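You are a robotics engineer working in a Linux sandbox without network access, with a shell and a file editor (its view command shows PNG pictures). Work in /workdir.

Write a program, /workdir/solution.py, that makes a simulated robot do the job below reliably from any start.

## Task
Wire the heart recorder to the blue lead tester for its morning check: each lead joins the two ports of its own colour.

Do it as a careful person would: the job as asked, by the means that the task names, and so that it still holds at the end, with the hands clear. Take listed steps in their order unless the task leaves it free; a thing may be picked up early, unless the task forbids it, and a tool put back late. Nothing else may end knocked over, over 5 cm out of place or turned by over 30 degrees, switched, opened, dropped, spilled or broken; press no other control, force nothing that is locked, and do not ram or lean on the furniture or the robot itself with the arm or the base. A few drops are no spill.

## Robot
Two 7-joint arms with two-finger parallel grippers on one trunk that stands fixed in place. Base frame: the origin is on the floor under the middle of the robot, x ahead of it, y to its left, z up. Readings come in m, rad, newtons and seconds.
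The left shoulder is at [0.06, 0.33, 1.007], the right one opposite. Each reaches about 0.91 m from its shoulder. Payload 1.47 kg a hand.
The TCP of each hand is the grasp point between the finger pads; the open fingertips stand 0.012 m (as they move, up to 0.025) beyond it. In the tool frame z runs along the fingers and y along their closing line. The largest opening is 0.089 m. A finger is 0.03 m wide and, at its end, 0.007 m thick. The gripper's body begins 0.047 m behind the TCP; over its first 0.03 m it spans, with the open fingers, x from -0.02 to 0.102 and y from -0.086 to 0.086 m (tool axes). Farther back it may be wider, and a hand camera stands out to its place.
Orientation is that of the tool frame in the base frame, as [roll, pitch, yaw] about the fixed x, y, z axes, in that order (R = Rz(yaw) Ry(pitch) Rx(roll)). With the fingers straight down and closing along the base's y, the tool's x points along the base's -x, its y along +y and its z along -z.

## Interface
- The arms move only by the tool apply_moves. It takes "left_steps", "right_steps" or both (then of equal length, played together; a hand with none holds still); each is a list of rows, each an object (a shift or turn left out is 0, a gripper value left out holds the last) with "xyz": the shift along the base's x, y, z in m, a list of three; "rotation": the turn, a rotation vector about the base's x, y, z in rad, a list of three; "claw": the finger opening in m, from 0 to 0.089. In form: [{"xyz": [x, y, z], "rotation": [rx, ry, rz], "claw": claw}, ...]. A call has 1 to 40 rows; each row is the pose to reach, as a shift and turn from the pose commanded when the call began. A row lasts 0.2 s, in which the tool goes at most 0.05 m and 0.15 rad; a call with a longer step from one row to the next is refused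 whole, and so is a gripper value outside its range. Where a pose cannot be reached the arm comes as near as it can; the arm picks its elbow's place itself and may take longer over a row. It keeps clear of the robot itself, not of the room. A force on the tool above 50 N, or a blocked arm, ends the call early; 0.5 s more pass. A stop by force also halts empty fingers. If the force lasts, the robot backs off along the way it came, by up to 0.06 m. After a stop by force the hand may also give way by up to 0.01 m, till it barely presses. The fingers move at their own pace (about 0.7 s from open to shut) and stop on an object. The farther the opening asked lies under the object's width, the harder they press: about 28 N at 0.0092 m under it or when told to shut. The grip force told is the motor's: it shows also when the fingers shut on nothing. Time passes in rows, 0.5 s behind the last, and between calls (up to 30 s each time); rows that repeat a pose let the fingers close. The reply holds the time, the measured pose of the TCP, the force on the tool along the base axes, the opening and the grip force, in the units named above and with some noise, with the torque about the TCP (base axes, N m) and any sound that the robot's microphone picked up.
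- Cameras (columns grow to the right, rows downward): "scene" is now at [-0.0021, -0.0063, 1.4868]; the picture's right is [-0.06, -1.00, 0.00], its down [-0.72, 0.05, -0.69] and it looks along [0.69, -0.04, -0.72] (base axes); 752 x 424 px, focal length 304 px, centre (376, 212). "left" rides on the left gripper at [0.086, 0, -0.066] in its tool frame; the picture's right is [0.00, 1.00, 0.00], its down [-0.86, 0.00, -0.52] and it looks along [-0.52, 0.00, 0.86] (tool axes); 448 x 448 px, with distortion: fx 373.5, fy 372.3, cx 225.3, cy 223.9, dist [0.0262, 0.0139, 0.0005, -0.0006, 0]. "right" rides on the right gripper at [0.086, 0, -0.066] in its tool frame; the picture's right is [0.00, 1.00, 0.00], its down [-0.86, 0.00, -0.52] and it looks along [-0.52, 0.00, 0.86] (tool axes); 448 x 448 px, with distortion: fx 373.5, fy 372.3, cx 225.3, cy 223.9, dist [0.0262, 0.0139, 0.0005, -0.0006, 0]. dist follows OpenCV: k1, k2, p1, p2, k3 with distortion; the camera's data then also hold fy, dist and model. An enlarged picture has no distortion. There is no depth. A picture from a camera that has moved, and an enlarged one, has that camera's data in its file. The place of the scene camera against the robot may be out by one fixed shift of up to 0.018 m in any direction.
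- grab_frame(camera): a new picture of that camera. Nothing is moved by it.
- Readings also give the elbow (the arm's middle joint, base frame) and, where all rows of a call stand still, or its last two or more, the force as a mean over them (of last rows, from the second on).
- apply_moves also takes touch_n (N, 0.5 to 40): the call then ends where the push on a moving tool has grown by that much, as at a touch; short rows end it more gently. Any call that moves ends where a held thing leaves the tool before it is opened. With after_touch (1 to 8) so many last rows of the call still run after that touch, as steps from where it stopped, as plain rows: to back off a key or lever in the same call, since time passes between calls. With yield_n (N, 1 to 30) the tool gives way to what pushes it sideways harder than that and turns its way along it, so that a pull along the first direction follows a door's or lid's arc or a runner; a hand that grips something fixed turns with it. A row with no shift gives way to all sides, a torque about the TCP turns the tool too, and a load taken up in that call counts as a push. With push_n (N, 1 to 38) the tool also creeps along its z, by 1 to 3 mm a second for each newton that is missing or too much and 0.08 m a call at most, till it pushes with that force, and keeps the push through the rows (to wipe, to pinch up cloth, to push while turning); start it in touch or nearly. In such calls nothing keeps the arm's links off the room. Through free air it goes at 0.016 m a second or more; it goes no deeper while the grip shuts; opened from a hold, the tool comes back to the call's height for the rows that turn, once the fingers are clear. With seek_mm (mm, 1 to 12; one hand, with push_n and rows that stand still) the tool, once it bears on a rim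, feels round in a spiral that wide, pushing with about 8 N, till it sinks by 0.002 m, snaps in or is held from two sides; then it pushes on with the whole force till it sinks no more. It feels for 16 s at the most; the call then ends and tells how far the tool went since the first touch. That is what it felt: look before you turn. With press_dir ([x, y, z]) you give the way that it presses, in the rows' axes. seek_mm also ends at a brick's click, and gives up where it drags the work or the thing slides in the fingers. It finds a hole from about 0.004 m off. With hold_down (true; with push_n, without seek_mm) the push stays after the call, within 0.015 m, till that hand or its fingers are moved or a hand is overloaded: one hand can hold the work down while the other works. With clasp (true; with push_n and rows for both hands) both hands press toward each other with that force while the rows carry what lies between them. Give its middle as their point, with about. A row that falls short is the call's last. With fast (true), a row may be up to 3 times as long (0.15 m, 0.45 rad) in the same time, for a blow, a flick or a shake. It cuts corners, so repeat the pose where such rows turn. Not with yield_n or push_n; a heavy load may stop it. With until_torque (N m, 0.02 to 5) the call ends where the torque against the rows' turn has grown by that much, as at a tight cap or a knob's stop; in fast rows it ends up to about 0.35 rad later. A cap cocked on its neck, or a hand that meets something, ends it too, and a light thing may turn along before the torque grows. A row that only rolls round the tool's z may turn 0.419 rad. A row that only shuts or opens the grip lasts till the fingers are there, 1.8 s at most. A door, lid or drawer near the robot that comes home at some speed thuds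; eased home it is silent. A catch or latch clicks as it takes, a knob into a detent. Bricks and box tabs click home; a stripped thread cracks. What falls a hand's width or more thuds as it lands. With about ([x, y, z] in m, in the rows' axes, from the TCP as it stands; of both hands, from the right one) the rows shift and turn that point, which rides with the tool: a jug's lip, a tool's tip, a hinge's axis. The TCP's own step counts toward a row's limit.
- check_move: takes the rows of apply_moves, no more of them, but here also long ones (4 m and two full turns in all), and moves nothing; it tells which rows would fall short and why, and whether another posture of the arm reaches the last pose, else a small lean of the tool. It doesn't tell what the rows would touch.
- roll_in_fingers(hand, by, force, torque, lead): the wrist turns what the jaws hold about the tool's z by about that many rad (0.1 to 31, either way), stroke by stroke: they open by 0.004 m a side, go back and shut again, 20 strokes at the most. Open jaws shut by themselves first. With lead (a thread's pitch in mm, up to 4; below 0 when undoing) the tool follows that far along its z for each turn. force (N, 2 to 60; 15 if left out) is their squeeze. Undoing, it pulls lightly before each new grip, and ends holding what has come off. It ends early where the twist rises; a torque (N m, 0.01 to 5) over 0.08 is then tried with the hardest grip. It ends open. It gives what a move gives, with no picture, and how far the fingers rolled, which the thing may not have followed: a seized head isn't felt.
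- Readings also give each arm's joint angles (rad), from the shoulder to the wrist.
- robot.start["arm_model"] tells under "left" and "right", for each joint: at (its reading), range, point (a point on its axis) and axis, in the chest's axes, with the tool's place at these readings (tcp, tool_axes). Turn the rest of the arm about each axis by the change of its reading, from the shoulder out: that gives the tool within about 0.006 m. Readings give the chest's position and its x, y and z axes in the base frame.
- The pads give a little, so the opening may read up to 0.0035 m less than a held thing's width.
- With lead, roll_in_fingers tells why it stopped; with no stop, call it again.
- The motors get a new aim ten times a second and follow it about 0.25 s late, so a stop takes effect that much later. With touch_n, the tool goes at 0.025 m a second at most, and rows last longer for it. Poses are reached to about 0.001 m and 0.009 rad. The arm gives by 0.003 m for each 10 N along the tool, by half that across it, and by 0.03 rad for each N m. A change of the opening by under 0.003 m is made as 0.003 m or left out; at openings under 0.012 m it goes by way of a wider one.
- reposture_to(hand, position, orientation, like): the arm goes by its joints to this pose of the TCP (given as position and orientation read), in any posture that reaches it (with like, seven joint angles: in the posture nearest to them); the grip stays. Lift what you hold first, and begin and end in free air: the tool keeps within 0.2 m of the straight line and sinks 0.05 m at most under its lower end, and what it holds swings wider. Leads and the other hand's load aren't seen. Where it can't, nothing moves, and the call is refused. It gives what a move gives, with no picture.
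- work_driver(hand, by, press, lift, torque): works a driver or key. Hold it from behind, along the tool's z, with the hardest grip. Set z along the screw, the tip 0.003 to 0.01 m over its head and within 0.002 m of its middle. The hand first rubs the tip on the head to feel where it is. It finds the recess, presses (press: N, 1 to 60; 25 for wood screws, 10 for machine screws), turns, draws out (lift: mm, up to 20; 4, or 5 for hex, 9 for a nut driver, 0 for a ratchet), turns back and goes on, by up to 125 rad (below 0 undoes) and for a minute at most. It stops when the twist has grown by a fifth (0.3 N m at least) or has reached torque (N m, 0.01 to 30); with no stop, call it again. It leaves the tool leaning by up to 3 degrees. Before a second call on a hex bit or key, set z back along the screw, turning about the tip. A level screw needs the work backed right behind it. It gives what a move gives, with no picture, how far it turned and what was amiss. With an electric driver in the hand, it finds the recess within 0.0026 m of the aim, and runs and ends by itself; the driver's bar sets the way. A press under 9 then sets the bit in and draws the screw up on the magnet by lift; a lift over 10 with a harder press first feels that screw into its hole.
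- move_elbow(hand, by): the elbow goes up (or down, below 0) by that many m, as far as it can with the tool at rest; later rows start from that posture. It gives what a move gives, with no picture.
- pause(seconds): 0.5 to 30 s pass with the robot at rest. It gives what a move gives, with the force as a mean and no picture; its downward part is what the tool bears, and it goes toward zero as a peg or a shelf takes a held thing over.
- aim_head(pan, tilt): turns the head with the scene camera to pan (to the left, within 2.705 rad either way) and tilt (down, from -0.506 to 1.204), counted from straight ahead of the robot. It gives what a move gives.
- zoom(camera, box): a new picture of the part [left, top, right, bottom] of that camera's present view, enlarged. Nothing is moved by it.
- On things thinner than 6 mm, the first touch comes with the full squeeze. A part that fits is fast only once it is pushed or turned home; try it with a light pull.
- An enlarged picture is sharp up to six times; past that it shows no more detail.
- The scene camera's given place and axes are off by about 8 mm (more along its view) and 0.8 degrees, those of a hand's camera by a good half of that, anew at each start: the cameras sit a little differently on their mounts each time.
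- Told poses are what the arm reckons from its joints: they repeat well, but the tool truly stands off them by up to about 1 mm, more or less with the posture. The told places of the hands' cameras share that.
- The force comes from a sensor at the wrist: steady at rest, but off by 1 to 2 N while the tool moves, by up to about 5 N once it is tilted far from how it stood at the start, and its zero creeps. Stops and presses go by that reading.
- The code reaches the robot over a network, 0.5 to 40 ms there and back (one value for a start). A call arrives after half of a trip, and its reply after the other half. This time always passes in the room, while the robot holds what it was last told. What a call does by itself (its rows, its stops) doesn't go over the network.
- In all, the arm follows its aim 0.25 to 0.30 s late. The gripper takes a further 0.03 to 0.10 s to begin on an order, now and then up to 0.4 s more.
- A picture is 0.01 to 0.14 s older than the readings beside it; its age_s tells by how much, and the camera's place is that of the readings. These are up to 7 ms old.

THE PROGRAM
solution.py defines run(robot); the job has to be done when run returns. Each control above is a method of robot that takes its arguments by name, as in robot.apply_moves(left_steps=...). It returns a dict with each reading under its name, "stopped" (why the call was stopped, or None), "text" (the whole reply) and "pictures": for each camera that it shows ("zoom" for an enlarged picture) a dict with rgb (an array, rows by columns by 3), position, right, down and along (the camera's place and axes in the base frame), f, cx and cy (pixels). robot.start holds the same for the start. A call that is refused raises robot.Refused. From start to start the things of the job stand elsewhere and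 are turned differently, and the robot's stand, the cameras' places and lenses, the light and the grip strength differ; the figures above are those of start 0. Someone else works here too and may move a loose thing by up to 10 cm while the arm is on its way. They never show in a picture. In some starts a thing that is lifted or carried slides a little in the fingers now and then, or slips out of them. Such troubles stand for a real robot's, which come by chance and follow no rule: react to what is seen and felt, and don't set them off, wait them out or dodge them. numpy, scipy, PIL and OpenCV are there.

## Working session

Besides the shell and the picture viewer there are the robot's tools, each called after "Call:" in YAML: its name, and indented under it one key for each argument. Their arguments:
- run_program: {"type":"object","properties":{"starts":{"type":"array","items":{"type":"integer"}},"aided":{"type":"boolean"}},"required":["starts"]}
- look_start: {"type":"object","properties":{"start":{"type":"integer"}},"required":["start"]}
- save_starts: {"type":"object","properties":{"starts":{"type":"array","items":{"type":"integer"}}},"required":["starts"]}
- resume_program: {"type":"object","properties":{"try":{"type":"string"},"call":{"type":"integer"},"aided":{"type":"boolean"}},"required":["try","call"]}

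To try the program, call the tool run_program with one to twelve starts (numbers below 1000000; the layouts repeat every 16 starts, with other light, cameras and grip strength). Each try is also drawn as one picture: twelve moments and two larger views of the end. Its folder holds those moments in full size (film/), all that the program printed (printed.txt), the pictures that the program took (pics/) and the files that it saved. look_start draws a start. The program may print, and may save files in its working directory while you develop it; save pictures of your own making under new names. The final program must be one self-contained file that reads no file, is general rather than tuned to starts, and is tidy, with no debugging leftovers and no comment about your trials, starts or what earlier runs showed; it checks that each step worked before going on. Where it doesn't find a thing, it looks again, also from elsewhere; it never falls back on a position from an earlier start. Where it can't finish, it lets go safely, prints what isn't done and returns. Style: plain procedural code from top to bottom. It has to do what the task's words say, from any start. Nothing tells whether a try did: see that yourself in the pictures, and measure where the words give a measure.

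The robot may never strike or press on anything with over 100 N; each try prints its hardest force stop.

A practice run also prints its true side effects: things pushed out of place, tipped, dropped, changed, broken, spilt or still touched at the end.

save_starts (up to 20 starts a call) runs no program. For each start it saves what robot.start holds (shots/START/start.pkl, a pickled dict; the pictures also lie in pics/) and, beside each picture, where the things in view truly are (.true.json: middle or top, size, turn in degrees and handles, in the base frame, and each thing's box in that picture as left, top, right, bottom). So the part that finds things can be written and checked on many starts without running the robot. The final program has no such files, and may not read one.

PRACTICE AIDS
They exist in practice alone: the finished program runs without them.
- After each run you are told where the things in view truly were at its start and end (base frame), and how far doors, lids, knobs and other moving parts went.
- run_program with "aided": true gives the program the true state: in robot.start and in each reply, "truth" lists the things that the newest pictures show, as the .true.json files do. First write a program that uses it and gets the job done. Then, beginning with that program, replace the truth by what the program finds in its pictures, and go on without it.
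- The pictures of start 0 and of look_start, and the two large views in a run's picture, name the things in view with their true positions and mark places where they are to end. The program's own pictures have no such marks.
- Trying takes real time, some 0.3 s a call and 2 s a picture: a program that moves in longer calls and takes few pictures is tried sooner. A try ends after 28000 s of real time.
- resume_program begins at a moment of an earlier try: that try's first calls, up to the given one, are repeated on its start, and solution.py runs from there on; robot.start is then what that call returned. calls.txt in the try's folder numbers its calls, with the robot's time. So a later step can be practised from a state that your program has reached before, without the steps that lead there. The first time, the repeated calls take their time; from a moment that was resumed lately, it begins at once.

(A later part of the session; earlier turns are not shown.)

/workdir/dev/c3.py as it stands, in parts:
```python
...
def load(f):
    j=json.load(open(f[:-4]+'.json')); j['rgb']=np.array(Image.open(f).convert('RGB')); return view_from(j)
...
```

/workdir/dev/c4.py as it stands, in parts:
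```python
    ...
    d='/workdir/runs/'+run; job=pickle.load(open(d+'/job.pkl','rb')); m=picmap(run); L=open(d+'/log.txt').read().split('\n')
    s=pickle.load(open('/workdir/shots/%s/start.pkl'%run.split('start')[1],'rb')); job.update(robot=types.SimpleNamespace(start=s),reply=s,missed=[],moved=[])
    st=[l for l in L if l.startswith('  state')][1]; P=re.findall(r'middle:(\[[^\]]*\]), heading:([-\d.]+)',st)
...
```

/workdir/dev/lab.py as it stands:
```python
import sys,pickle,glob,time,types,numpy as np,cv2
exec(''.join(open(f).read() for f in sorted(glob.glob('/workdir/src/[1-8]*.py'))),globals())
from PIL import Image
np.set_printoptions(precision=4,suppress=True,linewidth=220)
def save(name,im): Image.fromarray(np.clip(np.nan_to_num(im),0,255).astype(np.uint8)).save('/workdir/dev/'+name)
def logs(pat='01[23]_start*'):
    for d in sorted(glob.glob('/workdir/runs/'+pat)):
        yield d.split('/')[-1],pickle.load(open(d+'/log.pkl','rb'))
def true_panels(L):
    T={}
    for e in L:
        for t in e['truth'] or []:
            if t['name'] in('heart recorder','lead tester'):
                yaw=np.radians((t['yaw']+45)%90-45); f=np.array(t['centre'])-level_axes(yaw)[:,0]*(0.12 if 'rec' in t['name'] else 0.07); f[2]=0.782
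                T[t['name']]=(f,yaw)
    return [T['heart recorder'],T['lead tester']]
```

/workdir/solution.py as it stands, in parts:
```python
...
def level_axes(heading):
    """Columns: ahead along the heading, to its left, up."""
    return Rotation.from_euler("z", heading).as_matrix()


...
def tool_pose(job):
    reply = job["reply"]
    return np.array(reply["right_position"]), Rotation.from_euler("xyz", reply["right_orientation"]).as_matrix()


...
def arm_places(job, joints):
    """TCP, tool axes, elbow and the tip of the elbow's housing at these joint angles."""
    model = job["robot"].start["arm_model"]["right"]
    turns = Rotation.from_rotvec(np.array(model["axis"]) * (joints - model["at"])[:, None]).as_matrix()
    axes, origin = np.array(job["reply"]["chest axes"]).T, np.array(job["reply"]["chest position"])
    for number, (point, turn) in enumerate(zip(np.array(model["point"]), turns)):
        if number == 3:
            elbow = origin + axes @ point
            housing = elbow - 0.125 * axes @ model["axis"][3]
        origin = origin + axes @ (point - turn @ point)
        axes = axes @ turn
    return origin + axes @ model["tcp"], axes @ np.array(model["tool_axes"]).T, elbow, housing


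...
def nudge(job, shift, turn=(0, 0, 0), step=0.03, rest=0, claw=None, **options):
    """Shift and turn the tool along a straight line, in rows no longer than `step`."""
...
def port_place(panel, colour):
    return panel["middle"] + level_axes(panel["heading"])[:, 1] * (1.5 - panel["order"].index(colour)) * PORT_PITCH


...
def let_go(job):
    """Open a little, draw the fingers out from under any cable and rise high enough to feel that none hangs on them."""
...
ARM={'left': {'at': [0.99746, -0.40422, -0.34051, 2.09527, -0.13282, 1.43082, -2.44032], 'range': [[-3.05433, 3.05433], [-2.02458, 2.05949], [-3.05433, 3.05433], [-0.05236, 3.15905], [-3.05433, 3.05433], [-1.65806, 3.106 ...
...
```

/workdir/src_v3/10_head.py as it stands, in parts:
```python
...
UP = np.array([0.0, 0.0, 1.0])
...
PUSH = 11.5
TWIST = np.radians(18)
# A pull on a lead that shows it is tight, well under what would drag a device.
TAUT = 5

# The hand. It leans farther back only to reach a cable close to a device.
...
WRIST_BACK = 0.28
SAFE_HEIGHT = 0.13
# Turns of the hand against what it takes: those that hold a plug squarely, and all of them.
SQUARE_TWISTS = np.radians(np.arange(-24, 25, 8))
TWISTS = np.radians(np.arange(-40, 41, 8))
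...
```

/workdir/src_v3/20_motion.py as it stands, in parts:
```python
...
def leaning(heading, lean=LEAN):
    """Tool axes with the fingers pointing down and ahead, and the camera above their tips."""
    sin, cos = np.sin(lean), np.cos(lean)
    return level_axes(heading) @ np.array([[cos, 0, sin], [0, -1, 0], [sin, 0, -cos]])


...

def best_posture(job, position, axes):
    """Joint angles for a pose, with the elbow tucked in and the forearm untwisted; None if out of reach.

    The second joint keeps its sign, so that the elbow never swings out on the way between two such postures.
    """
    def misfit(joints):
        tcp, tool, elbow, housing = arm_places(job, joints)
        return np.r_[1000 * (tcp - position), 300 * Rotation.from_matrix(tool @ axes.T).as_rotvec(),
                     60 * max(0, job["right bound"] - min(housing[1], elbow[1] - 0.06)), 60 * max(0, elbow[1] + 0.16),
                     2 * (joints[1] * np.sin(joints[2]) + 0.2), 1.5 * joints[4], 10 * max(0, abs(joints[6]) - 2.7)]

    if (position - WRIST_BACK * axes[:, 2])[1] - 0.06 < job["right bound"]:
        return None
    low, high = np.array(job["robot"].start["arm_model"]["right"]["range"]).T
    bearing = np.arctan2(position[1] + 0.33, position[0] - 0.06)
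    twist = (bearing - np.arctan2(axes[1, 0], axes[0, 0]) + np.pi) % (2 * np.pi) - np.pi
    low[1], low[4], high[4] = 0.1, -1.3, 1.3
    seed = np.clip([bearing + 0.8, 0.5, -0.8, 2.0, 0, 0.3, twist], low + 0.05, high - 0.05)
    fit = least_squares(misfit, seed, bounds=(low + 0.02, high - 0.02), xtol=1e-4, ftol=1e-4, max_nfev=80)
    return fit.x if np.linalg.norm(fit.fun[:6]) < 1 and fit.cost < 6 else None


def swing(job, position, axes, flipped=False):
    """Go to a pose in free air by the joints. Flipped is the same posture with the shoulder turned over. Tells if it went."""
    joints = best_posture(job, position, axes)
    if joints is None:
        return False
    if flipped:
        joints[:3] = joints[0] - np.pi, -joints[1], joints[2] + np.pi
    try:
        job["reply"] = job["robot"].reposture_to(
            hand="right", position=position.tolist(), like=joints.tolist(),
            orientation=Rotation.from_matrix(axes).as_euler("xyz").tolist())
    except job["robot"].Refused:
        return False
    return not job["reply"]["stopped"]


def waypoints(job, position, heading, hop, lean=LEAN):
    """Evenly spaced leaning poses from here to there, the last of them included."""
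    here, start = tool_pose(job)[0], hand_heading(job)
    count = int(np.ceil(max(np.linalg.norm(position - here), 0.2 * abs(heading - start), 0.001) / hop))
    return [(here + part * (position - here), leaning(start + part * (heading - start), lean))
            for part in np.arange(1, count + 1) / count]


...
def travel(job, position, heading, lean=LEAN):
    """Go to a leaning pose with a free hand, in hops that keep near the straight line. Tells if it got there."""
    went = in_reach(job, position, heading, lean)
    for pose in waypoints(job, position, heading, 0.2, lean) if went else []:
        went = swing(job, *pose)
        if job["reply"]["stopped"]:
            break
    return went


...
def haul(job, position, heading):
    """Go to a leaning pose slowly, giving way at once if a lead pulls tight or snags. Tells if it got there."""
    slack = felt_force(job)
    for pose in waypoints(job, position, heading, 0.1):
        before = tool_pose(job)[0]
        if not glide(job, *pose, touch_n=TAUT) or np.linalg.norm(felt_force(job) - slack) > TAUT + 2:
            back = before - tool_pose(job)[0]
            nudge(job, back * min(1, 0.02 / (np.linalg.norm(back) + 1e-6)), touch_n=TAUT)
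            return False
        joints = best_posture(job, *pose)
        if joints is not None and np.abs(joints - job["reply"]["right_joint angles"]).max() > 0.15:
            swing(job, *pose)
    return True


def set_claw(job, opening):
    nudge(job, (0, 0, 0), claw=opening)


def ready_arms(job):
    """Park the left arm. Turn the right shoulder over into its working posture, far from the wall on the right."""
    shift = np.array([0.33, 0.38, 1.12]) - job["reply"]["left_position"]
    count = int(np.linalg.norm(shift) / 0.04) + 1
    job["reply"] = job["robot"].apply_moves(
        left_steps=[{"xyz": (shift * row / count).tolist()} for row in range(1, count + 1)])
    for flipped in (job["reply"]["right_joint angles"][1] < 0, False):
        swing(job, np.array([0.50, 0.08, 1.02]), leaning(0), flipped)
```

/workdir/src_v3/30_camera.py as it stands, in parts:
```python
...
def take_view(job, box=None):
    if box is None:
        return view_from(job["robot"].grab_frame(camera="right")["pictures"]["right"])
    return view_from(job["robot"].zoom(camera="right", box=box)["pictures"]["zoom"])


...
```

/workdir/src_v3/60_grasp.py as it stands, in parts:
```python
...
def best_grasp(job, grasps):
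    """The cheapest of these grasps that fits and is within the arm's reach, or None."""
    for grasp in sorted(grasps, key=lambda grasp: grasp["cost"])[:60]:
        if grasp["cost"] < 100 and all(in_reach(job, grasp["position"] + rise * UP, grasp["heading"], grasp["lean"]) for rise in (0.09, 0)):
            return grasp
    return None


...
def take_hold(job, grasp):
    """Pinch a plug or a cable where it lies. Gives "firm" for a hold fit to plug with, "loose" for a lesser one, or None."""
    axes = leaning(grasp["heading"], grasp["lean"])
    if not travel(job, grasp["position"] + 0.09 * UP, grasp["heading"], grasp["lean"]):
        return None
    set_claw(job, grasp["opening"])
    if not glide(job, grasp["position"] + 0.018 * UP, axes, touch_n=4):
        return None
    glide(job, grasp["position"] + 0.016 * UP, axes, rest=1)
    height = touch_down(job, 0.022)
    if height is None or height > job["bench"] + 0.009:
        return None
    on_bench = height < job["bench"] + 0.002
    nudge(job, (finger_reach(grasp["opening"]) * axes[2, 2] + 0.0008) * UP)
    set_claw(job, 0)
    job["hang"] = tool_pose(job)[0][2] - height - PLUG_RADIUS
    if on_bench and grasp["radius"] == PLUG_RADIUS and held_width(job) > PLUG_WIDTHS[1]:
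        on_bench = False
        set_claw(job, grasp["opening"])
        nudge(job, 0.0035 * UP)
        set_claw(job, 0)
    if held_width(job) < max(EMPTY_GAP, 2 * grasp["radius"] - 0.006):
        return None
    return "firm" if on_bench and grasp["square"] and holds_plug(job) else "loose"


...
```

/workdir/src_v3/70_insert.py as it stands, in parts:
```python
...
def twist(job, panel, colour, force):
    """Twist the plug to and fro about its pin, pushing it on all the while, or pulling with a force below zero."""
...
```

View /workdir/runs/030_start35/film.png

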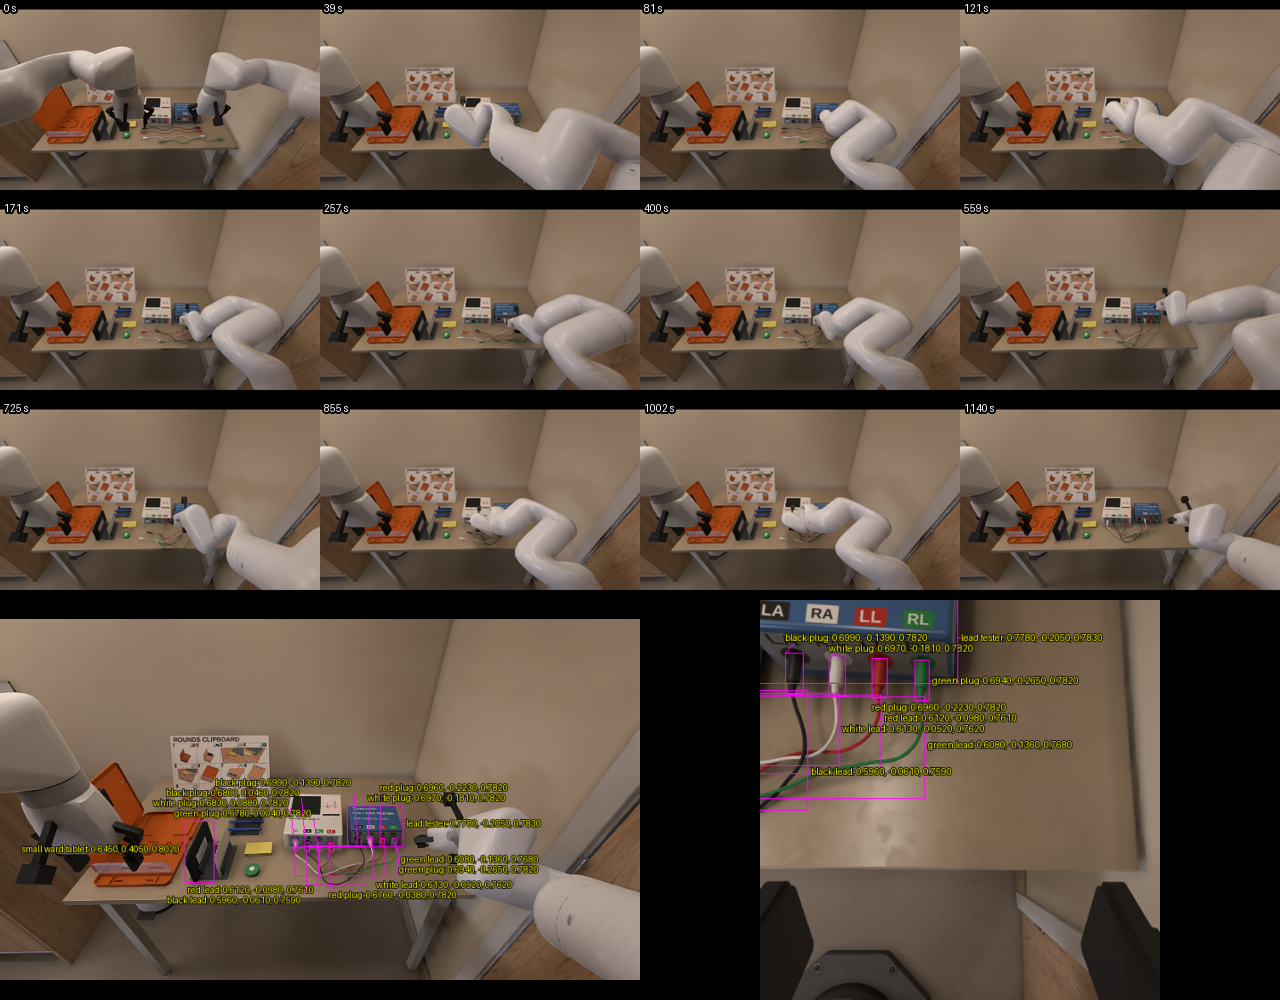

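```bash
cd /workdir; cat > dev/d2.py <<'EOF'
import json,sys,numpy as np,cv2
from PIL import Image
# draw lines of constant y on the floor and on candidate wall planes into the scene picture
d=sys.argv[1]; c=json.load(open(d+'/000_scene.json')); im=np.array(Image.open(d+'/000_scene.png').convert('RGB')); S=2
im=cv2.resize(im,None,fx=S,fy=S,interpolation=cv2.INTER_CUBIC)
A=np.array([c['right'],c['down'],c['along']]).T
def pr(p):
    l=(np.array(p)-c['position'])@A; return (int((l[0]/l[2]*c['f']+c['cx'])*S),int((l[1]/l[2]*c['f']+c['cy'])*S))
for y in (-0.40,-0.45,-0.5,-0.55,-0.6):
    cv2.line(im,pr([0.1,y,0]),pr([1.2,y,0]),(0,255,255),1); cv2.putText(im,str(y),pr([0.3-y*0.5,y,0]),0,0.4,(255,255,0),1)
for x in (0.2,0.3,0.4,0.5,0.6,0.7): cv2.line(im,pr([x,-0.35,0]),pr([x,-0.65,0]),(0,255,0),1); cv2.putText(im,str(x),pr([x,-0.3,0]),0,0.4,(255,255,0),1)
Image.fromarray(im).save('/workdir/dev/a.png')
EOF
python3 dev/d2.py runs/030_start35/pics; sed -n 278,290p runs/030_start35/calls.txt
cat > dev/x14.py <<'EOF'
def run(robot):
    class W:
        start=dict(robot.start,arm_model=ARM); Refused=robot.Refused
        def __getattr__(s,n): return getattr(robot,n)
    job={'robot':W(),'reply':robot.start,'right bound':-0.40,'bench':0.7404,'snapped':False}
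    P={'middle':np.array([0.7092,-0.2023,0.7824]),'heading':-0.043,'order':('black','white','red','green')}
    ahead=level_axes(P['heading'])[:,0]
    def show(tag):
        r=job['reply']; j=np.array(r['right_joint angles']); print(tag,np.round(j,2),r['right_elbow'],np.round(arm_places(job,j)[3],3),[l for l in r['text'].split('\n') if 'leant' in l or 'heard' in l])
    show('start')
    for k in range(2):
      for d in (9,9,-9,-9,-9,-9,9,9):
        nudge(job,(0,0,0),ahead*np.radians(d),rest=1,about=(port_place(P,'green')-tool_pose(job)[0]).tolist()); show(d)
        if k==0 and d==9: robot.grab_frame(camera='scene')
EOF
cat > dev/mkx.py <<'EOF'
import pickle,glob,sys
S=pickle.load(open('/workdir/shots/%s/start.pkl'%sys.argv[2],'rb'))
src=''.join(open(f).read() for f in sorted(glob.glob('/workdir/src/*.py')))
open('/workdir/solution.py','w').write(src+'\nARM='+repr(S['arm_model'])+'\n'+open('/workdir/dev/'+sys.argv[1]).read())
EOF
python3 dev/mkx.py x14.py 3; python3 -m py_compile solution.py
```

```text
278 509.2 s apply_moves
279 510.3 s apply_moves
280 511.5 s apply_moves
281 512.6 s apply_moves
282 513.8 s apply_moves
283 522.3 s apply_moves
284 530.9 s apply_moves
285 539.4 s apply_moves
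286 548.0 s apply_moves
287 550.3 s apply_moves
288 552.0 s apply_moves
289 553.9 s apply_moves
290 556.5 s apply_moves
```

View /workdir/dev/a.png

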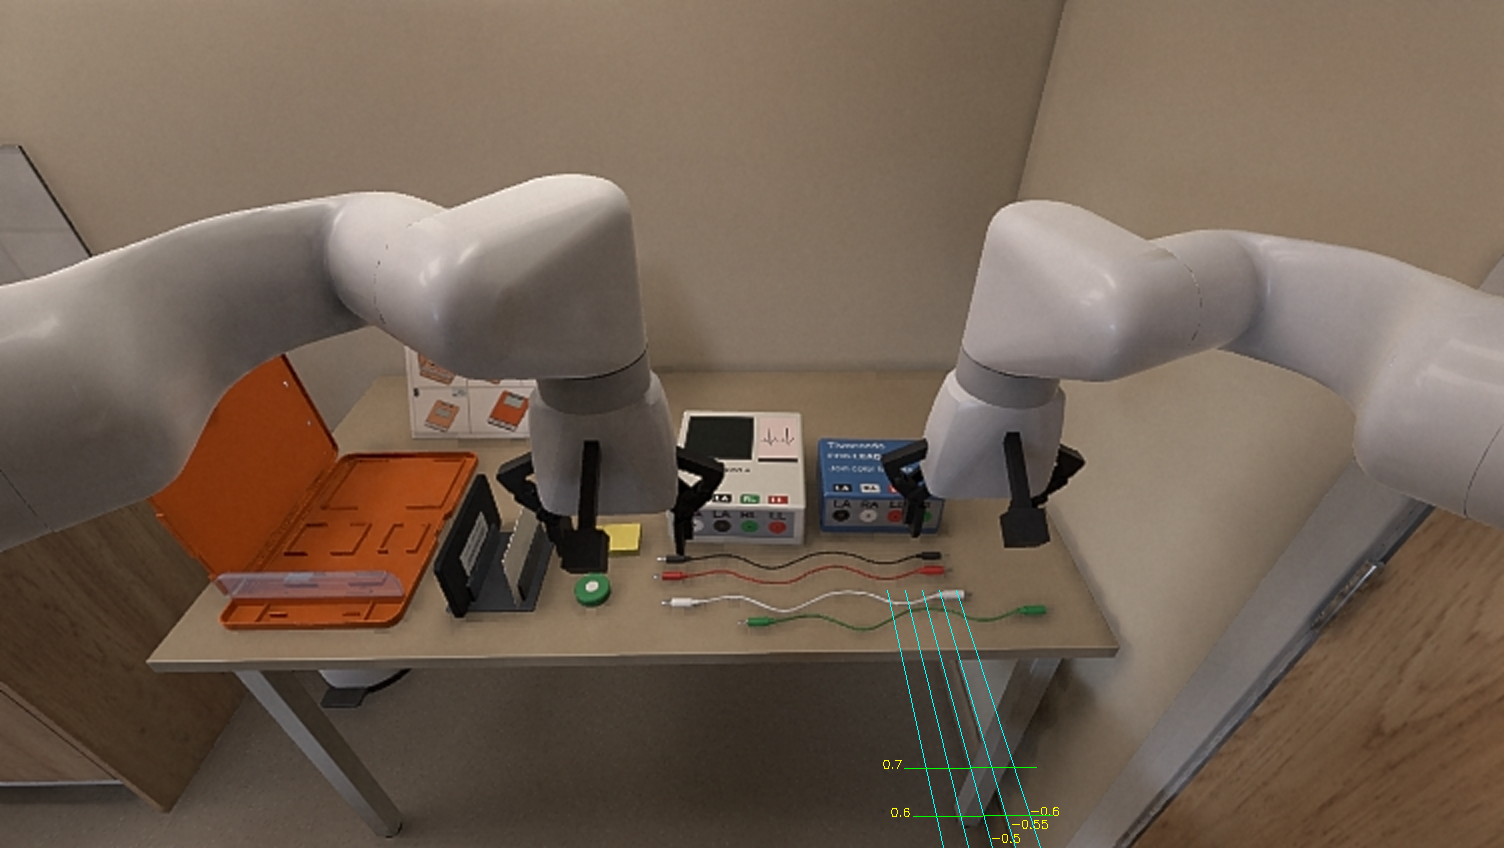

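Call:
resume_program:
  try: "030_start35"
  call: 285

```text
start 35: the program ran to its end; ended at 558 s after 20 calls; force stops 0; side effects: w green lead b is still touched; picture: runs/032_start35/film.png
truly, at the start (base frame, m): green lead middle [0.551, -0.2, 0.742]; green plug middle [0.544, -0.004, 0.746], turned 8.0 degrees; green plug middle [0.557, -0.396, 0.746], turned 8.0 degrees; white lead middle [0.582, -0.093, 0.742]; white plug middle [0.578, 0.103, 0.746], turned 7.0 degrees; white plug middle [0.585, -0.289, 0.746], turned 7.0 degrees; red lead middle [0.628, -0.075, 0.742]; red plug middle [0.626, 0.121, 0.746], turned 6.0 degrees; red plug middle [0.63, -0.271, 0.746], turned 7.0 degrees; black lead middle [0.658, -0.078, 0.742]; black plug middle [0.658, 0.118, 0.746], turned 5.0 degrees; black plug middle [0.658, -0.274, 0.746], turned 6.0 degrees; round tape measure middle [0.6, 0.23, 0.749], turned -90.0 degrees
truly, at the end (base frame, m): green lead middle [0.561, -0.167, 0.753]; green plug middle [0.543, 0.009, 0.746], turned -13.0 degrees; green plug middle [0.694, -0.265, 0.782], turned 79.0 degrees; white lead middle [0.592, -0.06, 0.752]; white plug middle [0.579, 0.128, 0.746], turned 2.0 degrees; white plug middle [0.697, -0.181, 0.782], turned -101.0 degrees; red lead middle [0.615, -0.086, 0.752]; red plug middle [0.624, 0.108, 0.746], turned -10.0 degrees; red plug middle [0.696, -0.223, 0.782], turned 93.0 degrees; black lead middle [0.569, -0.078, 0.755]; black plug middle [0.635, 0.028, 0.746], turned 154.0 degrees; black plug middle [0.699, -0.139, 0.782], turned 90.0 degrees; lead tester middle [0.778, -0.205, 0.783], turned -92.0 degrees; heart recorder middle [0.81, 0.018, 0.783], turned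 -93.0 degrees; small ward tablet middle [0.645, 0.405, 0.802], turned 180.0 degrees
start [ 0.41  0.58 -0.3   2.18  0.01 -0.26  0.26] [0.2521, -0.2619, 1.2241] [ 0.272 -0.384  1.244] ['heard: snap']
9 [ 0.05  0.57  0.02  2.18 -0.15 -0.3   0.32] [0.2611, -0.319, 1.2259] [ 0.269 -0.444  1.225] []
9 [-0.28  0.62  0.29  2.18 -0.32 -0.34  0.4 ] [0.2661, -0.3731, 1.2171] [ 0.262 -0.497  1.197] ['the right forearm leant on something, up to 14 N']
-9 [ 0.06  0.57  0.01  2.18 -0.14 -0.31  0.32] [0.2611, -0.3171, 1.226] [ 0.27  -0.442  1.226] []
-9 [ 0.44  0.59 -0.32  2.17  0.02 -0.26  0.25] [0.2512, -0.2579, 1.2231] [ 0.273 -0.379  1.245] []
-9 [ 0.75  0.67 -0.59  2.15  0.13 -0.18  0.23] [0.2379, -0.205, 1.21] [ 0.269 -0.318  1.253] []
-9 [ 0.99  0.81 -0.81  2.12  0.18 -0.11  0.25] [0.2211, -0.1531, 1.1841] [ 0.259 -0.252  1.249] []
9 [ 0.75  0.67 -0.6   2.15  0.13 -0.18  0.22] [0.238, -0.2041, 1.21] [ 0.268 -0.317  1.253] []
9 [ 0.42  0.58 -0.3   2.18  0.03 -0.26  0.23] [0.2519, -0.261, 1.2239] [ 0.273 -0.383  1.244] []
9 [ 0.05  0.56  0.03  2.18 -0.13 -0.3   0.29] [0.261, -0.319, 1.226] [ 0.27  -0.444  1.225] []
9 [-0.28  0.61  0.3   2.18 -0.29 -0.33  0.36] [0.2658, -0.374, 1.2171] [ 0.262 -0.497  1.196] ['the right forearm leant on something, up to 23 N']
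-9 [ 0.06  0.56  0.02  2.18 -0.12 -0.3   0.29] [0.2611, -0.3181, 1.2258] [ 0.27  -0.442  1.225] []
-9 [ 0.44  0.58 -0.31  2.17  0.04 -0.25  0.22] [0.2511, -0.2591, 1.2239] [ 0.273 -0.38   1.245] []
-9 [ 0.75  0.67 -0.59  2.15  0.15 -0.18  0.2 ] [0.2381, -0.2041, 1.2103] [ 0.269 -0.316  1.253] []
-9 [ 0.99  0.8  -0.81  2.12  0.2  -0.1   0.23] [0.221, -0.1531, 1.184] [ 0.259 -0.252  1.25 ] []
9 [ 0.75  0.67 -0.59  2.15  0.16 -0.18  0.2 ] [0.2379, -0.2031, 1.2099] [ 0.269 -0.316  1.253] []
9 [ 0.43  0.58 -0.3   2.17  0.07 -0.25  0.2 ] [0.2509, -0.2589, 1.224] [ 0.273 -0.38   1.244] []
```

```bash
cd /workdir; python3 - <<'EOF'
import re
p='/workdir/src/20_motion.py'; s=open(p).read()
s=s.replace('''def best_posture(job, position, axes):
    """Joint angles for a pose, with the elbow tucked in and the forearm untwisted; None if out of reach.
''','''def best_posture(job, position, axes, margin=0):
    """Joint angles for a pose, with the elbow tucked in, by a margin more, and the forearm untwisted; None if out of reach.
''')
s=s.replace('''60 * max(0, job["right bound"] - min(housing[1], elbow[1] - 0.06)), 60 * max(0, elbow[1] + 0.16),''','''60 * max(0, job["right bound"] + margin - min(housing[1], elbow[1] - 0.06)), 60 * max(0, elbow[1] + 0.16),''')
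old=s[s.index('def swing('):s.index('def waypoints(')]
new='''def swing(job, position, axes, joints):
    """Go to a pose in free air by the joints; low over the bench, in parts so short that the hand doesn't sag. Tells if it went."""
    if joints is None:
        return False
    start, (here, tool) = np.array(job["reply"]["right_joint angles"]), tool_pose(job)
    first, middle, last = (arm_places(job, start + part * (joints - start))[0] for part in (0, 0.5, 1))
    stray = middle - (first + last) / 2
    leeway = max(0.008, (here[2] + position[2]) / 2 - job["bench"] - SAFE_HEIGHT)
    count = int(np.sqrt(max(-stray[2], np.linalg.norm(stray) / 3) / leeway)) + 1
    turn = Rotation.from_matrix(axes @ tool.T).as_rotvec()
    for part in np.arange(1, count + 1) / count:
        try:
            job["reply"] = job["robot"].reposture_to(
                hand="right", position=(here + part * (position - here)).tolist(), like=(start + part * (joints - start)).tolist(),
                orientation=(Rotation.from_rotvec(part * turn) * Rotation.from_matrix(tool)).as_euler("xyz").tolist())
        except job["robot"].Refused:
            return False
        if job["reply"]["stopped"]:
            return False
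    return True


def tuck_elbow(job, position, axes, margin=0):
    """Bring the arm back to its best posture for the pose that the hand stands in."""
    joints = best_posture(job, position, axes, margin)
    if joints is not None and np.abs(joints - job["reply"]["right_joint angles"]).max() > 0.15:
        swing(job, position, axes, joints)


'''
s=s.replace(old,new)
s=s.replace("went = swing(job, *pose)","went = swing(job, *pose, best_posture(job, *pose))")
s=s.replace('''        joints = best_posture(job, *pose)
        if joints is not None and np.abs(joints - job["reply"]["right_joint angles"]).max() > 0.15:
            swing(job, *pose)
''','''        tuck_elbow(job, *pose)
''')
s=s.replace('''    for flipped in (job["reply"]["right_joint angles"][1] < 0, False):
        swing(job, np.array([0.50, 0.08, 1.02]), leaning(0), flipped)
''','''    pose = np.array([0.50, 0.08, 1.02]), leaning(0)
    joints = best_posture(job, *pose)
    if job["reply"]["right_joint angles"][1] < 0:
        swing(job, *pose, np.r_[joints[0] - np.pi, -joints[1], joints[2] + np.pi, joints[3:]])
    swing(job, *pose, joints)
''')
open(p,'w').write(s)
p='/workdir/src/10_head.py'; s=open(p).read()
s=s.replace('''TWIST = np.radians(18)
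''','''TWIST = np.radians(18)
# How much more room the elbow needs for that twist.
ELBOW_MARGIN = 0.06
''')
s=s.replace('''SAFE_HEIGHT = 0.13
''','''SAFE_HEIGHT = 0.13
HOVER = 0.105
''')
open(p,'w').write(s)
p='/workdir/src/60_grasp.py'; s=open(p).read()
s=s.replace("for rise in (0.09, 0))","for rise in (HOVER, 0))")
s=s.replace('''    if not travel(job, grasp["position"] + 0.09 * UP, grasp["heading"], grasp["lean"]):
        return None
    set_claw(job, grasp["opening"])
''','''    set_claw(job, grasp["opening"])
    if not travel(job, grasp["position"] + HOVER * UP, grasp["heading"], grasp["lean"]):
        return None
''')
open(p,'w').write(s)
p='/workdir/src/70_insert.py'; s=open(p).read()
s=s.replace('''            return False
        view = take_view(job)
        if not track_panel''','''            return False
        tuck_elbow(job, *tool_pose(job), ELBOW_MARGIN)
        view = take_view(job)
        if not track_panel''')
open(p,'w').write(s)
EOF
cat > dev/d3.py <<'EOF'
from lab import *
import json
for n in (5,):
  START=pickle.load(open('/workdir/shots/%d/start.pkl'%n,'rb'))
  job={'robot':types.SimpleNamespace(start=START),'reply':START,'right bound':-0.40,'bench':0.74}
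  for y in (-0.14,-0.18,-0.22,-0.27,-0.29):
    for h in (-0.2,0,0.2):
      o=[]
      for m in (0,0.06):
        j=best_posture(job,np.array([0.62,y,0.825]),leaning(h),m)
        o.append('None' if j is None else '%s ho%.3f el%.3f'%(np.round(j,2),arm_places(job,j)[3][1],arm_places(job,j)[2][1]))
      print(y,h,*o)
# ready hop counts
for n in range(16):
  START=pickle.load(open('/workdir/shots/%d/start.pkl'%n,'rb'))
  job={'robot':types.SimpleNamespace(start=START),'reply':START,'right bound':-0.40,'bench':0.74}
  pose=np.array([0.50, 0.08, 1.02]), leaning(0); j=best_posture(job,*pose); f=np.r_[j[0]-np.pi,-j[1],j[2]+np.pi,j[3:]]; s=np.array(START['right_joint angles'])
  for a,b in ((s,f),(f,j)):
    P=[arm_places(job,a+t*(b-a))[0] for t in (0,.5,1)]; st=P[1]-(P[0]+P[2])/2
    print(n,st.round(3),int(np.sqrt(max(-st[2],np.linalg.norm(st)/3)/max(0.008,(P[0][2]+P[2][2])/2-0.87)))+1,end='  ')
  print()
EOF
cd dev; python3 d3.py
```

```text
-0.14 -0.2 [ 1.25  0.63 -0.91  2.23 -0.27 -0.05  1.05] ho-0.255 el-0.155 [ 1.25  0.63 -0.91  2.23 -0.27 -0.05  1.05] ho-0.255 el-0.155
-0.14 0 [ 1.06  0.54 -0.69  2.28  0.03 -0.2   0.52] ho-0.291 el-0.184 [ 1.06  0.54 -0.69  2.28  0.03 -0.2   0.52] ho-0.291 el-0.184
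-0.14 0.2 [ 0.67  0.45 -0.34  2.31 -0.02 -0.28  0.24] ho-0.351 el-0.236 [ 0.73  0.47 -0.44  2.3  -0.24 -0.29  0.45] ho-0.346 el-0.230
-0.18 -0.2 [ 1.2   0.6  -0.87  2.3   0.02 -0.12  0.73] ho-0.267 el-0.165 [ 1.2   0.6  -0.87  2.3   0.02 -0.12  0.73] ho-0.267 el-0.165
-0.18 0 [ 0.92  0.49 -0.62  2.34  0.03 -0.25  0.42] ho-0.321 el-0.209 [ 0.92  0.49 -0.62  2.34  0.03 -0.25  0.42] ho-0.321 el-0.209
-0.18 0.2 [ 0.46  0.42 -0.21  2.35 -0.05 -0.32  0.16] ho-0.385 el-0.265 [ 0.78  0.51 -0.7   2.27 -0.83 -0.38  0.96] ho-0.346 el-0.229
-0.22 -0.2 [ 1.08  0.55 -0.83  2.35  0.04 -0.19  0.62] ho-0.294 el-0.185 [ 1.08  0.55 -0.83  2.35  0.04 -0.19  0.62] ho-0.294 el-0.185
-0.22 0 [ 0.74  0.44 -0.52  2.38  0.01 -0.3   0.33] ho-0.355 el-0.237 [ 0.82  0.47 -0.66  2.37 -0.28 -0.3   0.61] ho-0.346 el-0.228
-0.22 0.2 [ 0.4   0.41 -0.31  2.36 -0.44 -0.35  0.43] ho-0.405 el-0.281 [ 0.77  0.56 -0.82  2.25 -1.01 -0.48  1.1 ] ho-0.343 el-0.228
-0.27 -0.2 [ 0.89  0.49 -0.73  2.39  0.04 -0.25  0.48] ho-0.333 el-0.218 [ 0.89  0.49 -0.73  2.39  0.04 -0.25  0.48] ho-0.333 el-0.218
-0.27 0 [ 0.46  0.39 -0.34  2.41 -0.03 -0.34  0.22] ho-0.398 el-0.275 [ 0.8   0.53 -0.87  2.32 -0.84 -0.41  1.06] ho-0.345 el-0.230
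-0.27 0.2 [ 0.44  0.46 -0.57  2.3  -0.94 -0.45  0.84] ho-0.403 el-0.282 [ 0.72  0.62 -0.92  2.23 -1.12 -0.61  1.15] ho-0.342 el-0.232
-0.29 -0.2 [ 0.8   0.47 -0.68  2.4   0.03 -0.28  0.43] ho-0.350 el-0.232 [ 0.84  0.48 -0.76  2.4  -0.16 -0.28  0.62] ho-0.345 el-0.227
-0.29 0 [ 0.46  0.4  -0.45  2.41 -0.3  -0.35  0.43] ho-0.403 el-0.280 [ 0.78  0.56 -0.92  2.31 -0.94 -0.46  1.13] ho-0.344 el-0.231
-0.29 0.2 [ 0.44  0.49 -0.63  2.27 -1.04 -0.5   0.91] ho-0.403 el-0.284 [ 0.69  0.65 -0.95  2.22 -1.15 -0.67  1.16] ho-0.342 el-0.234
0 [ 0.024 -0.017  0.046] 1  0 [ 0.008 -0.015  0.056] 1  
1 [ 0.066 -0.054  0.001] 1  1 [ 0.008 -0.015  0.056] 1  
2 [ 0.074 -0.094 -0.01 ] 1  2 [ 0.008 -0.015  0.056] 1  
3 [ 0.056 -0.1   -0.024] 1  3 [ 0.008 -0.015  0.056] 1  
4 [ 0.055 -0.064 -0.005] 1  4 [ 0.008 -0.015  0.056] 1  
5 [ 0.025 -0.022  0.069] 1  5 [ 0.008 -0.015  0.056] 1  
6 [ 0.024 -0.02   0.069] 1  6 [ 0.008 -0.015  0.056] 1  
7 [ 0.068 -0.091 -0.016] 1  7 [ 0.008 -0.015  0.056] 1  
8 [ 0.081 -0.056  0.004] 1  8 [ 0.008 -0.015  0.056] 1  
9 [ 0.074 -0.064  0.002] 1  9 [ 0.008 -0.015  0.056] 1  
10 [-0.038  0.007  0.162] 1  10 [ 0.008 -0.015  0.056] 1  
11 [ 0.08  -0.054  0.004] 1  11 [ 0.008 -0.015  0.056] 1  
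12 [ 0.018 -0.014  0.052] 1  12 [ 0.008 -0.015  0.056] 1  
13 [ 0.034 -0.029  0.06 ] 1  13 [ 0.008 -0.015  0.056] 1  
14 [ 0.02  -0.019  0.078] 1  14 [ 0.008 -0.015  0.056] 1  
15 [ 0.018 -0.019  0.088] 1  15 [ 0.008 -0.015  0.056] 1  
```

```bash
cd /workdir; cat > dev/x14.py <<'EOF'
def run(robot):
    class W:
        start=dict(robot.start,arm_model=ARM); Refused=robot.Refused
        def __getattr__(s,n): return getattr(robot,n)
    job={'robot':W(),'reply':robot.start,'right bound':-0.40,'bench':0.7404,'snapped':False}
    P={'middle':np.array([0.7092,-0.2023,0.7824]),'heading':-0.043,'order':('black','white','red','green')}
    ahead=level_axes(P['heading'])[:,0]
    def show(tag):
        r=job['reply']; j=np.array(r['right_joint angles']); print(tag,np.round(j,2),r['right_position'],np.round(arm_places(job,j)[3],3),[l for l in r['text'].split('\n') if 'leant' in l or 'heard' in l])
    nudge(job,-0.005*ahead); let_go(job); show('let go')
    for h in (0.0,0.2):
      travel(job,np.array([0.62,-0.265,0.86]),h); show('there')
      tuck_elbow(job,*tool_pose(job),ELBOW_MARGIN); show('tucked')
      ahead=level_axes(h)[:,0]
      nudge(job,0.05*ahead); show('ahead')
      for k in range(2):
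        for d in (18,-18,-18,18):
          nudge(job,(0,0,0),ahead*np.radians(d),rest=1,about=(0.03*ahead-0.015*UP).tolist()); show(d)
EOF
python3 dev/mkx.py x14.py 3; python3 -m py_compile solution.py
```

```text
(no output)
```

Call:
resume_program:
  try: "030_start35"
  call: 285

```text
start 35: the program ran to its end; ended at 579 s after 27 calls; force stops 0; side effects: none; picture: runs/033_start35/film.png
truly, at the start (base frame, m): green lead middle [0.551, -0.2, 0.742]; green plug middle [0.544, -0.004, 0.746], turned 8.0 degrees; green plug middle [0.557, -0.396, 0.746], turned 8.0 degrees; white lead middle [0.582, -0.093, 0.742]; white plug middle [0.578, 0.103, 0.746], turned 7.0 degrees; white plug middle [0.585, -0.289, 0.746], turned 7.0 degrees; red lead middle [0.628, -0.075, 0.742]; red plug middle [0.626, 0.121, 0.746], turned 6.0 degrees; red plug middle [0.63, -0.271, 0.746], turned 7.0 degrees; black lead middle [0.658, -0.078, 0.742]; black plug middle [0.658, 0.118, 0.746], turned 5.0 degrees; black plug middle [0.658, -0.274, 0.746], turned 6.0 degrees; round tape measure middle [0.6, 0.23, 0.749], turned -90.0 degrees
truly, at the end (base frame, m): green lead middle [0.56, -0.166, 0.753]; green plug middle [0.543, 0.009, 0.746], turned -12.0 degrees; green plug middle [0.694, -0.264, 0.782], turned 70.0 degrees; white lead middle [0.592, -0.06, 0.752]; white plug middle [0.579, 0.128, 0.746], turned 2.0 degrees; white plug middle [0.697, -0.181, 0.782], turned -100.0 degrees; red lead middle [0.615, -0.086, 0.752]; red plug middle [0.624, 0.108, 0.746], turned -10.0 degrees; red plug middle [0.696, -0.223, 0.782], turned 93.0 degrees; black lead middle [0.569, -0.078, 0.755]; black plug middle [0.635, 0.028, 0.746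], turned 154.0 degrees; black plug middle [0.699, -0.139, 0.782], turned 90.0 degrees; lead tester middle [0.778, -0.205, 0.783], turned -92.0 degrees; heart recorder middle [0.81, 0.018, 0.783], turned -93.0 degrees; small ward tablet middle [0.645, 0.405, 0.802], turned 180.0 degrees
let go [ 0.77  0.24 -0.65  2.24 -0.    0.02  0.23] [0.66, -0.2627, 0.9309] [ 0.178 -0.399  1.3  ] []
there [ 0.55  0.3  -0.43  2.42 -0.02 -0.24  0.2 ] [0.62, -0.266, 0.8599] [ 0.2   -0.403  1.289] []
tucked [ 0.84  0.44 -0.95  2.24 -1.24 -0.33  1.4 ] [0.6204, -0.266, 0.8599] [ 0.187 -0.361  1.302] []
ahead [ 0.19  0.41 -0.24  2.07 -1.25 -0.1   1.29] [0.6699, -0.2662, 0.8596] [ 0.22  -0.435  1.267] []
18 [-0.31  0.45  0.26  2.07 -1.25 -0.22  1.26] [0.6687, -0.2389, 0.8748] [ 0.219 -0.493  1.235] ['the right forearm leant on something, up to 109 N']
-18 [-0.03  0.38  0.09  2.05 -1.36  0.05  1.32] [0.6692, -0.2347, 0.8743] [ 0.222 -0.456  1.256] ['the right forearm leant on something, up to 18 N']
-18 [ 0.11  0.36  0.09  2.03 -1.44  0.38  1.29] [0.6689, -0.2306, 0.8737] [ 0.235 -0.432  1.258] []
18 [-0.01  0.38  0.06  2.04 -1.42  0.04  1.38] [0.6693, -0.236, 0.8717] [ 0.223 -0.454  1.257] []
18 [-0.22  0.46  0.15  2.04 -1.35 -0.26  1.39] [0.669, -0.239, 0.8712] [ 0.223 -0.485  1.239] []
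-18 [-0.06  0.38  0.12  2.05 -1.4   0.05  1.34] [0.6689, -0.235, 0.8714] [ 0.224 -0.459  1.254] []
-18 [ 0.08  0.37  0.12  2.02 -1.45  0.39  1.3 ] [0.6693, -0.2302, 0.8707] [ 0.238 -0.434  1.255] []
18 [-0.04  0.39  0.09  2.04 -1.45  0.05  1.41] [0.669, -0.2357, 0.8693] [ 0.225 -0.457  1.254] []
there [ 0.47  0.38 -0.62  2.22 -1.3  -0.38  1.18] [0.6196, -0.265, 0.8598] [ 0.192 -0.411  1.29 ] []
tucked [ 0.47  0.38 -0.62  2.22 -1.3  -0.38  1.18] [0.6196, -0.265, 0.8598] [ 0.192 -0.411  1.29 ] []
ahead [ 0.39  0.53 -0.54  1.89 -1.71 -0.39  1.67] [0.6702, -0.2551, 0.8606] [ 0.234 -0.404  1.269] []
18 [ 0.19  0.64 -0.46  1.81 -1.6  -0.7   1.69] [0.6695, -0.2593, 0.8595] [ 0.251 -0.431  1.247] []
-18 [ 0.37  0.53 -0.52  1.9  -1.68 -0.38  1.63] [0.6696, -0.2553, 0.8594] [ 0.233 -0.407  1.268] []
-18 [ 0.83  0.61 -0.91  1.9  -1.83 -0.24  1.82] [0.6683, -0.2503, 0.8581] [ 0.225 -0.326  1.285] []
18 [ 0.33  0.52 -0.47  1.92 -1.66 -0.36  1.61] [0.6692, -0.2548, 0.8567] [ 0.233 -0.414  1.266] []
18 [ 0.16  0.64 -0.42  1.81 -1.61 -0.68  1.68] [0.6696, -0.2604, 0.8569] [ 0.251 -0.437  1.244] []
-18 [ 0.33  0.52 -0.46  1.92 -1.67 -0.35  1.6 ] [0.6691, -0.2545, 0.8558] [ 0.233 -0.414  1.266] []
-18 [ 0.63  0.49 -0.65  1.99 -1.64 -0.08  1.51] [0.6679, -0.2502, 0.8552] [ 0.225 -0.373  1.281] []
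18 [ 0.45  0.56 -0.61  1.92 -1.61 -0.42  1.6 ] [0.6688, -0.2552, 0.8546] [ 0.235 -0.393  1.271] []
```

```bash
cd /workdir; python3 - <<'EOF'
p='/workdir/src/20_motion.py'; s=open(p).read()
s=s.replace('''def best_posture(job, position, axes, margin=0):
    """Joint angles for a pose, with the elbow tucked in, by a margin more, and the forearm untwisted; None if out of reach.
''','''def best_posture(job, position, axes):
    """Joint angles for a pose, with the elbow tucked in and the forearm untwisted; None if out of reach.
''')
s=s.replace('job["right bound"] + margin - min','job["right bound"] - min')
old=s[s.index('def tuck_elbow('):s.index('def waypoints(')]
s=s.replace(old,'')
s=s.replace('''        tuck_elbow(job, *pose)
''','''        joints = best_posture(job, *pose)
        if joints is not None and np.abs(joints - job["reply"]["right_joint angles"]).max() > 0.15:
            swing(job, *pose, joints)
''')
open(p,'w').write(s)
p='/workdir/src/10_head.py'; s=open(p).read()
s=s.replace('''# How much more room the elbow needs for that twist.
ELBOW_MARGIN = 0.06
''','')
open(p,'w').write(s)
p='/workdir/src/70_insert.py'; s=open(p).read()
s=s.replace('''        tuck_elbow(job, *tool_pose(job), ELBOW_MARGIN)
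''','')
open(p,'w').write(s)
EOF
./build.sh
cat > dev/d4.py <<'EOF'
from lab import *
START=pickle.load(open('/workdir/shots/3/start.pkl','rb'))
job={'robot':types.SimpleNamespace(start=START),'reply':START,'right bound':-0.40,'bench':0.74}
def jac(j):
    p,T,_,_=arm_places(job,j); J=[]
    for k in range(7):
        d=np.zeros(7); d[k]=1e-5; q,U,_,_=arm_places(job,j+d); J.append(np.r_[q-p,Rotation.from_matrix(U@T.T).as_rotvec()]/1e-5)
    return np.array(J).T,p,T
def follow(j,shift,turn,about=np.zeros(3),W=np.ones(7),n=40):
    j=np.array(j,float); _,p0,T0=jac(j)
    for t in np.arange(1,n+1)/n:
        R=Rotation.from_rotvec(t*np.array(turn)).as_matrix(); pt=p0+t*np.array(shift)+about-R@about; Tt=R@T0
        for _ in range(2):
            J,p,T=jac(j); e=np.r_[pt-p,Rotation.from_matrix(Tt@T.T).as_rotvec()]
            j=j+W*(np.linalg.pinv(J*W)@e)
    return j
if __name__=='__main__':
  for j,sh,tu,ab,obs in (([0.41,0.58,-0.3,2.18,0.01,-0.26,0.26],(0,0,0),(0.314,-0.013,0),(0.03,0,-0.015),[-0.28,0.62,0.29,2.18,-0.32,-0.34,0.4]),
    ([0.41,0.58,-0.3,2.18,0.01,-0.26,0.26],(0,0,0),(-0.314,0.013,0),(0.03,0,-0.015),[0.99,0.81,-0.81,2.12,0.18,-0.11,0.25]),
    ([0.84,0.44,-0.95,2.24,-1.24,-0.33,1.4],(0.05,0,0),(0,0,0),(0,0,0),[0.19,0.41,-0.24,2.07,-1.25,-0.1,1.29]),
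    ([0.47,0.38,-0.62,2.22,-1.3,-0.38,1.18],(0.049,0.01,0),(0,0,0),(0,0,0),[0.39,0.53,-0.54,1.89,-1.71,-0.39,1.67])):
    r=follow(j,sh,tu,np.array(ab)); print(np.round(r,2),obs,arm_places(job,r)[3][1].round(3),arm_places(job,np.array(obs))[3][1].round(3))
  import json
  for n in range(16):
    for f in glob.glob('/workdir/runs/01[23]_start%d/log.pkl'%(16+n)):
        P=true_panels(pickle.load(open(f,'rb')))[1]; A=level_axes(P[1]); port=P[0]-0.063*A[:,1]
        job['right bound']=min(-0.40,port[1]-0.13); o=[]
        for back,z in ((0.089,0.825),(0.03,0.797)):
            j=best_posture(job,np.r_[(port-back*A[:,0])[:2],z],leaning(P[1])); o+=[np.round(j,2),'ho%.3f'%(arm_places(job,j)[3][1]-job['right bound'])]
        print(n,port[:2].round(3),round(np.degrees(P[1])),*o)
EOF
cd dev; python3 d4.py; cd ..; grep -h -o 'ho-0.0[0-9]*' runs/0[23]*/log.txt | sort | uniq -c; grep -l leant runs/*/log.txt
```

```text
1251 solution.py
[-0.3   0.62  0.31  2.18 -0.33 -0.33  0.41] [-0.28, 0.62, 0.29, 2.18, -0.32, -0.34, 0.4] -0.501 -0.497
[ 0.98  0.79 -0.81  2.13  0.17 -0.12  0.26] [0.99, 0.81, -0.81, 2.12, 0.18, -0.11, 0.25] -0.258 -0.252
[ 0.18  0.41 -0.22  2.06 -1.28 -0.09  1.3 ] [0.19, 0.41, -0.24, 2.07, -1.25, -0.1, 1.29] -0.437 -0.436
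[ 0.41  0.54 -0.57  1.89 -1.69 -0.4   1.67] [0.39, 0.53, -0.54, 1.89, -1.71, -0.39, 1.67] -0.4 -0.404
0 [ 0.685 -0.252] -4 [ 0.86  0.41 -0.65  2.48  0.02 -0.33  0.38] ho0.049 [ 0.58  0.58 -0.43  2.25  0.02 -0.31  0.35] ho0.043
1 [ 0.713 -0.405] -5 [-0.16  0.39  0.01  2.4  -0.11 -0.34  0.05] ho0.056 [-0.15  0.59  0.01  2.15 -0.1  -0.3   0.05] ho0.051
2 [ 0.71  -0.424] -10 [ 0.01  0.39 -0.16  2.4  -0.07 -0.34  0.13] ho0.094 [-0.05  0.59 -0.1   2.16 -0.07 -0.3   0.13] ho0.084
3 [ 0.706 -0.265] -2 [ 0.61  0.41 -0.46  2.42 -0.01 -0.33  0.29] ho0.021 [ 0.42  0.59 -0.3   2.18 -0.01 -0.29  0.27] ho0.017
4 [ 0.725 -0.26 ] -24 [ 1.15  0.67 -0.93  2.2  -0.13  0.01  1.02] ho0.139 [ 0.89  0.79 -0.75  2.01 -0.06 -0.    0.91] ho0.125
5 [ 0.685 -0.269] -6 [ 0.86  0.41 -0.67  2.48  0.03 -0.33  0.39] ho0.048 [ 0.57  0.58 -0.44  2.26  0.02 -0.31  0.36] ho0.040
6 [ 0.683 -0.249] 0 [ 0.68  0.37 -0.5   2.49 -0.01 -0.36  0.28] ho0.024 [ 0.46  0.55 -0.32  2.26 -0.02 -0.33  0.26] ho0.021
7 [ 0.687 -0.358] -1 [-0.07  0.33 -0.01  2.5  -0.12 -0.39  0.06] ho0.022 [-0.06  0.53 -0.01  2.27 -0.12 -0.36  0.07] ho0.020
8 [ 0.739 -0.485] -3 [-0.7   0.51  0.41  2.23 -0.12 -0.23 -0.22] ho0.067 [-0.54  0.69  0.3   1.98 -0.09 -0.18 -0.23] ho0.065
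9 [ 0.73  -0.482] 0 [-0.83  0.52  0.53  2.26 -0.13 -0.22 -0.32] ho0.050 [-0.64  0.69  0.39  2.01 -0.1  -0.18 -0.31] ho0.050
10 [ 0.717 -0.375] 2 [-0.39  0.41  0.25  2.38 -0.15 -0.32 -0.07] ho0.003 [-0.27  0.6   0.17  2.14 -0.14 -0.28 -0.06] ho0.004
11 [ 0.724 -0.414] -15 [ 0.33  0.45 -0.42  2.34 -0.01 -0.29  0.28] ho0.126 [ 0.16  0.63 -0.28  2.1  -0.01 -0.25  0.26] ho0.111
12 [ 0.733 -0.255] -3 [ 0.62  0.47 -0.46  2.31  0.   -0.27  0.32] ho0.033 [ 0.44  0.65 -0.32  2.07  0.   -0.23  0.3 ] ho0.027
13 [ 0.688 -0.281] 0 [ 0.45  0.35 -0.35  2.49 -0.05 -0.38  0.21] ho0.005 [ 0.3   0.54 -0.22  2.26 -0.05 -0.34  0.2 ] ho0.003
14 [ 0.701 -0.272] -5 [ 0.73  0.42 -0.58  2.43  0.01 -0.32  0.35] ho0.039 [ 0.5   0.59 -0.38  2.2   0.01 -0.29  0.32] ho0.031
15 [ 0.712 -0.265] 1 [ 0.44  0.4  -0.33  2.4  -0.07 -0.33  0.23] ho-0.000 [ 0.31  0.59 -0.22  2.16 -0.1  -0.29  0.26] ho-0.002
      1 ho-0.000
      2 ho-0.003
      4 ho-0.005
      1 ho-0.007
      1 ho-0.010
      1 ho-0.014
      1 ho-0.016
      1 ho-0.020
      1 ho-0.022
      1 ho-0.025
runs/014_start0/log.txt
runs/015_start3/log.txt
runs/030_start35/log.txt
```

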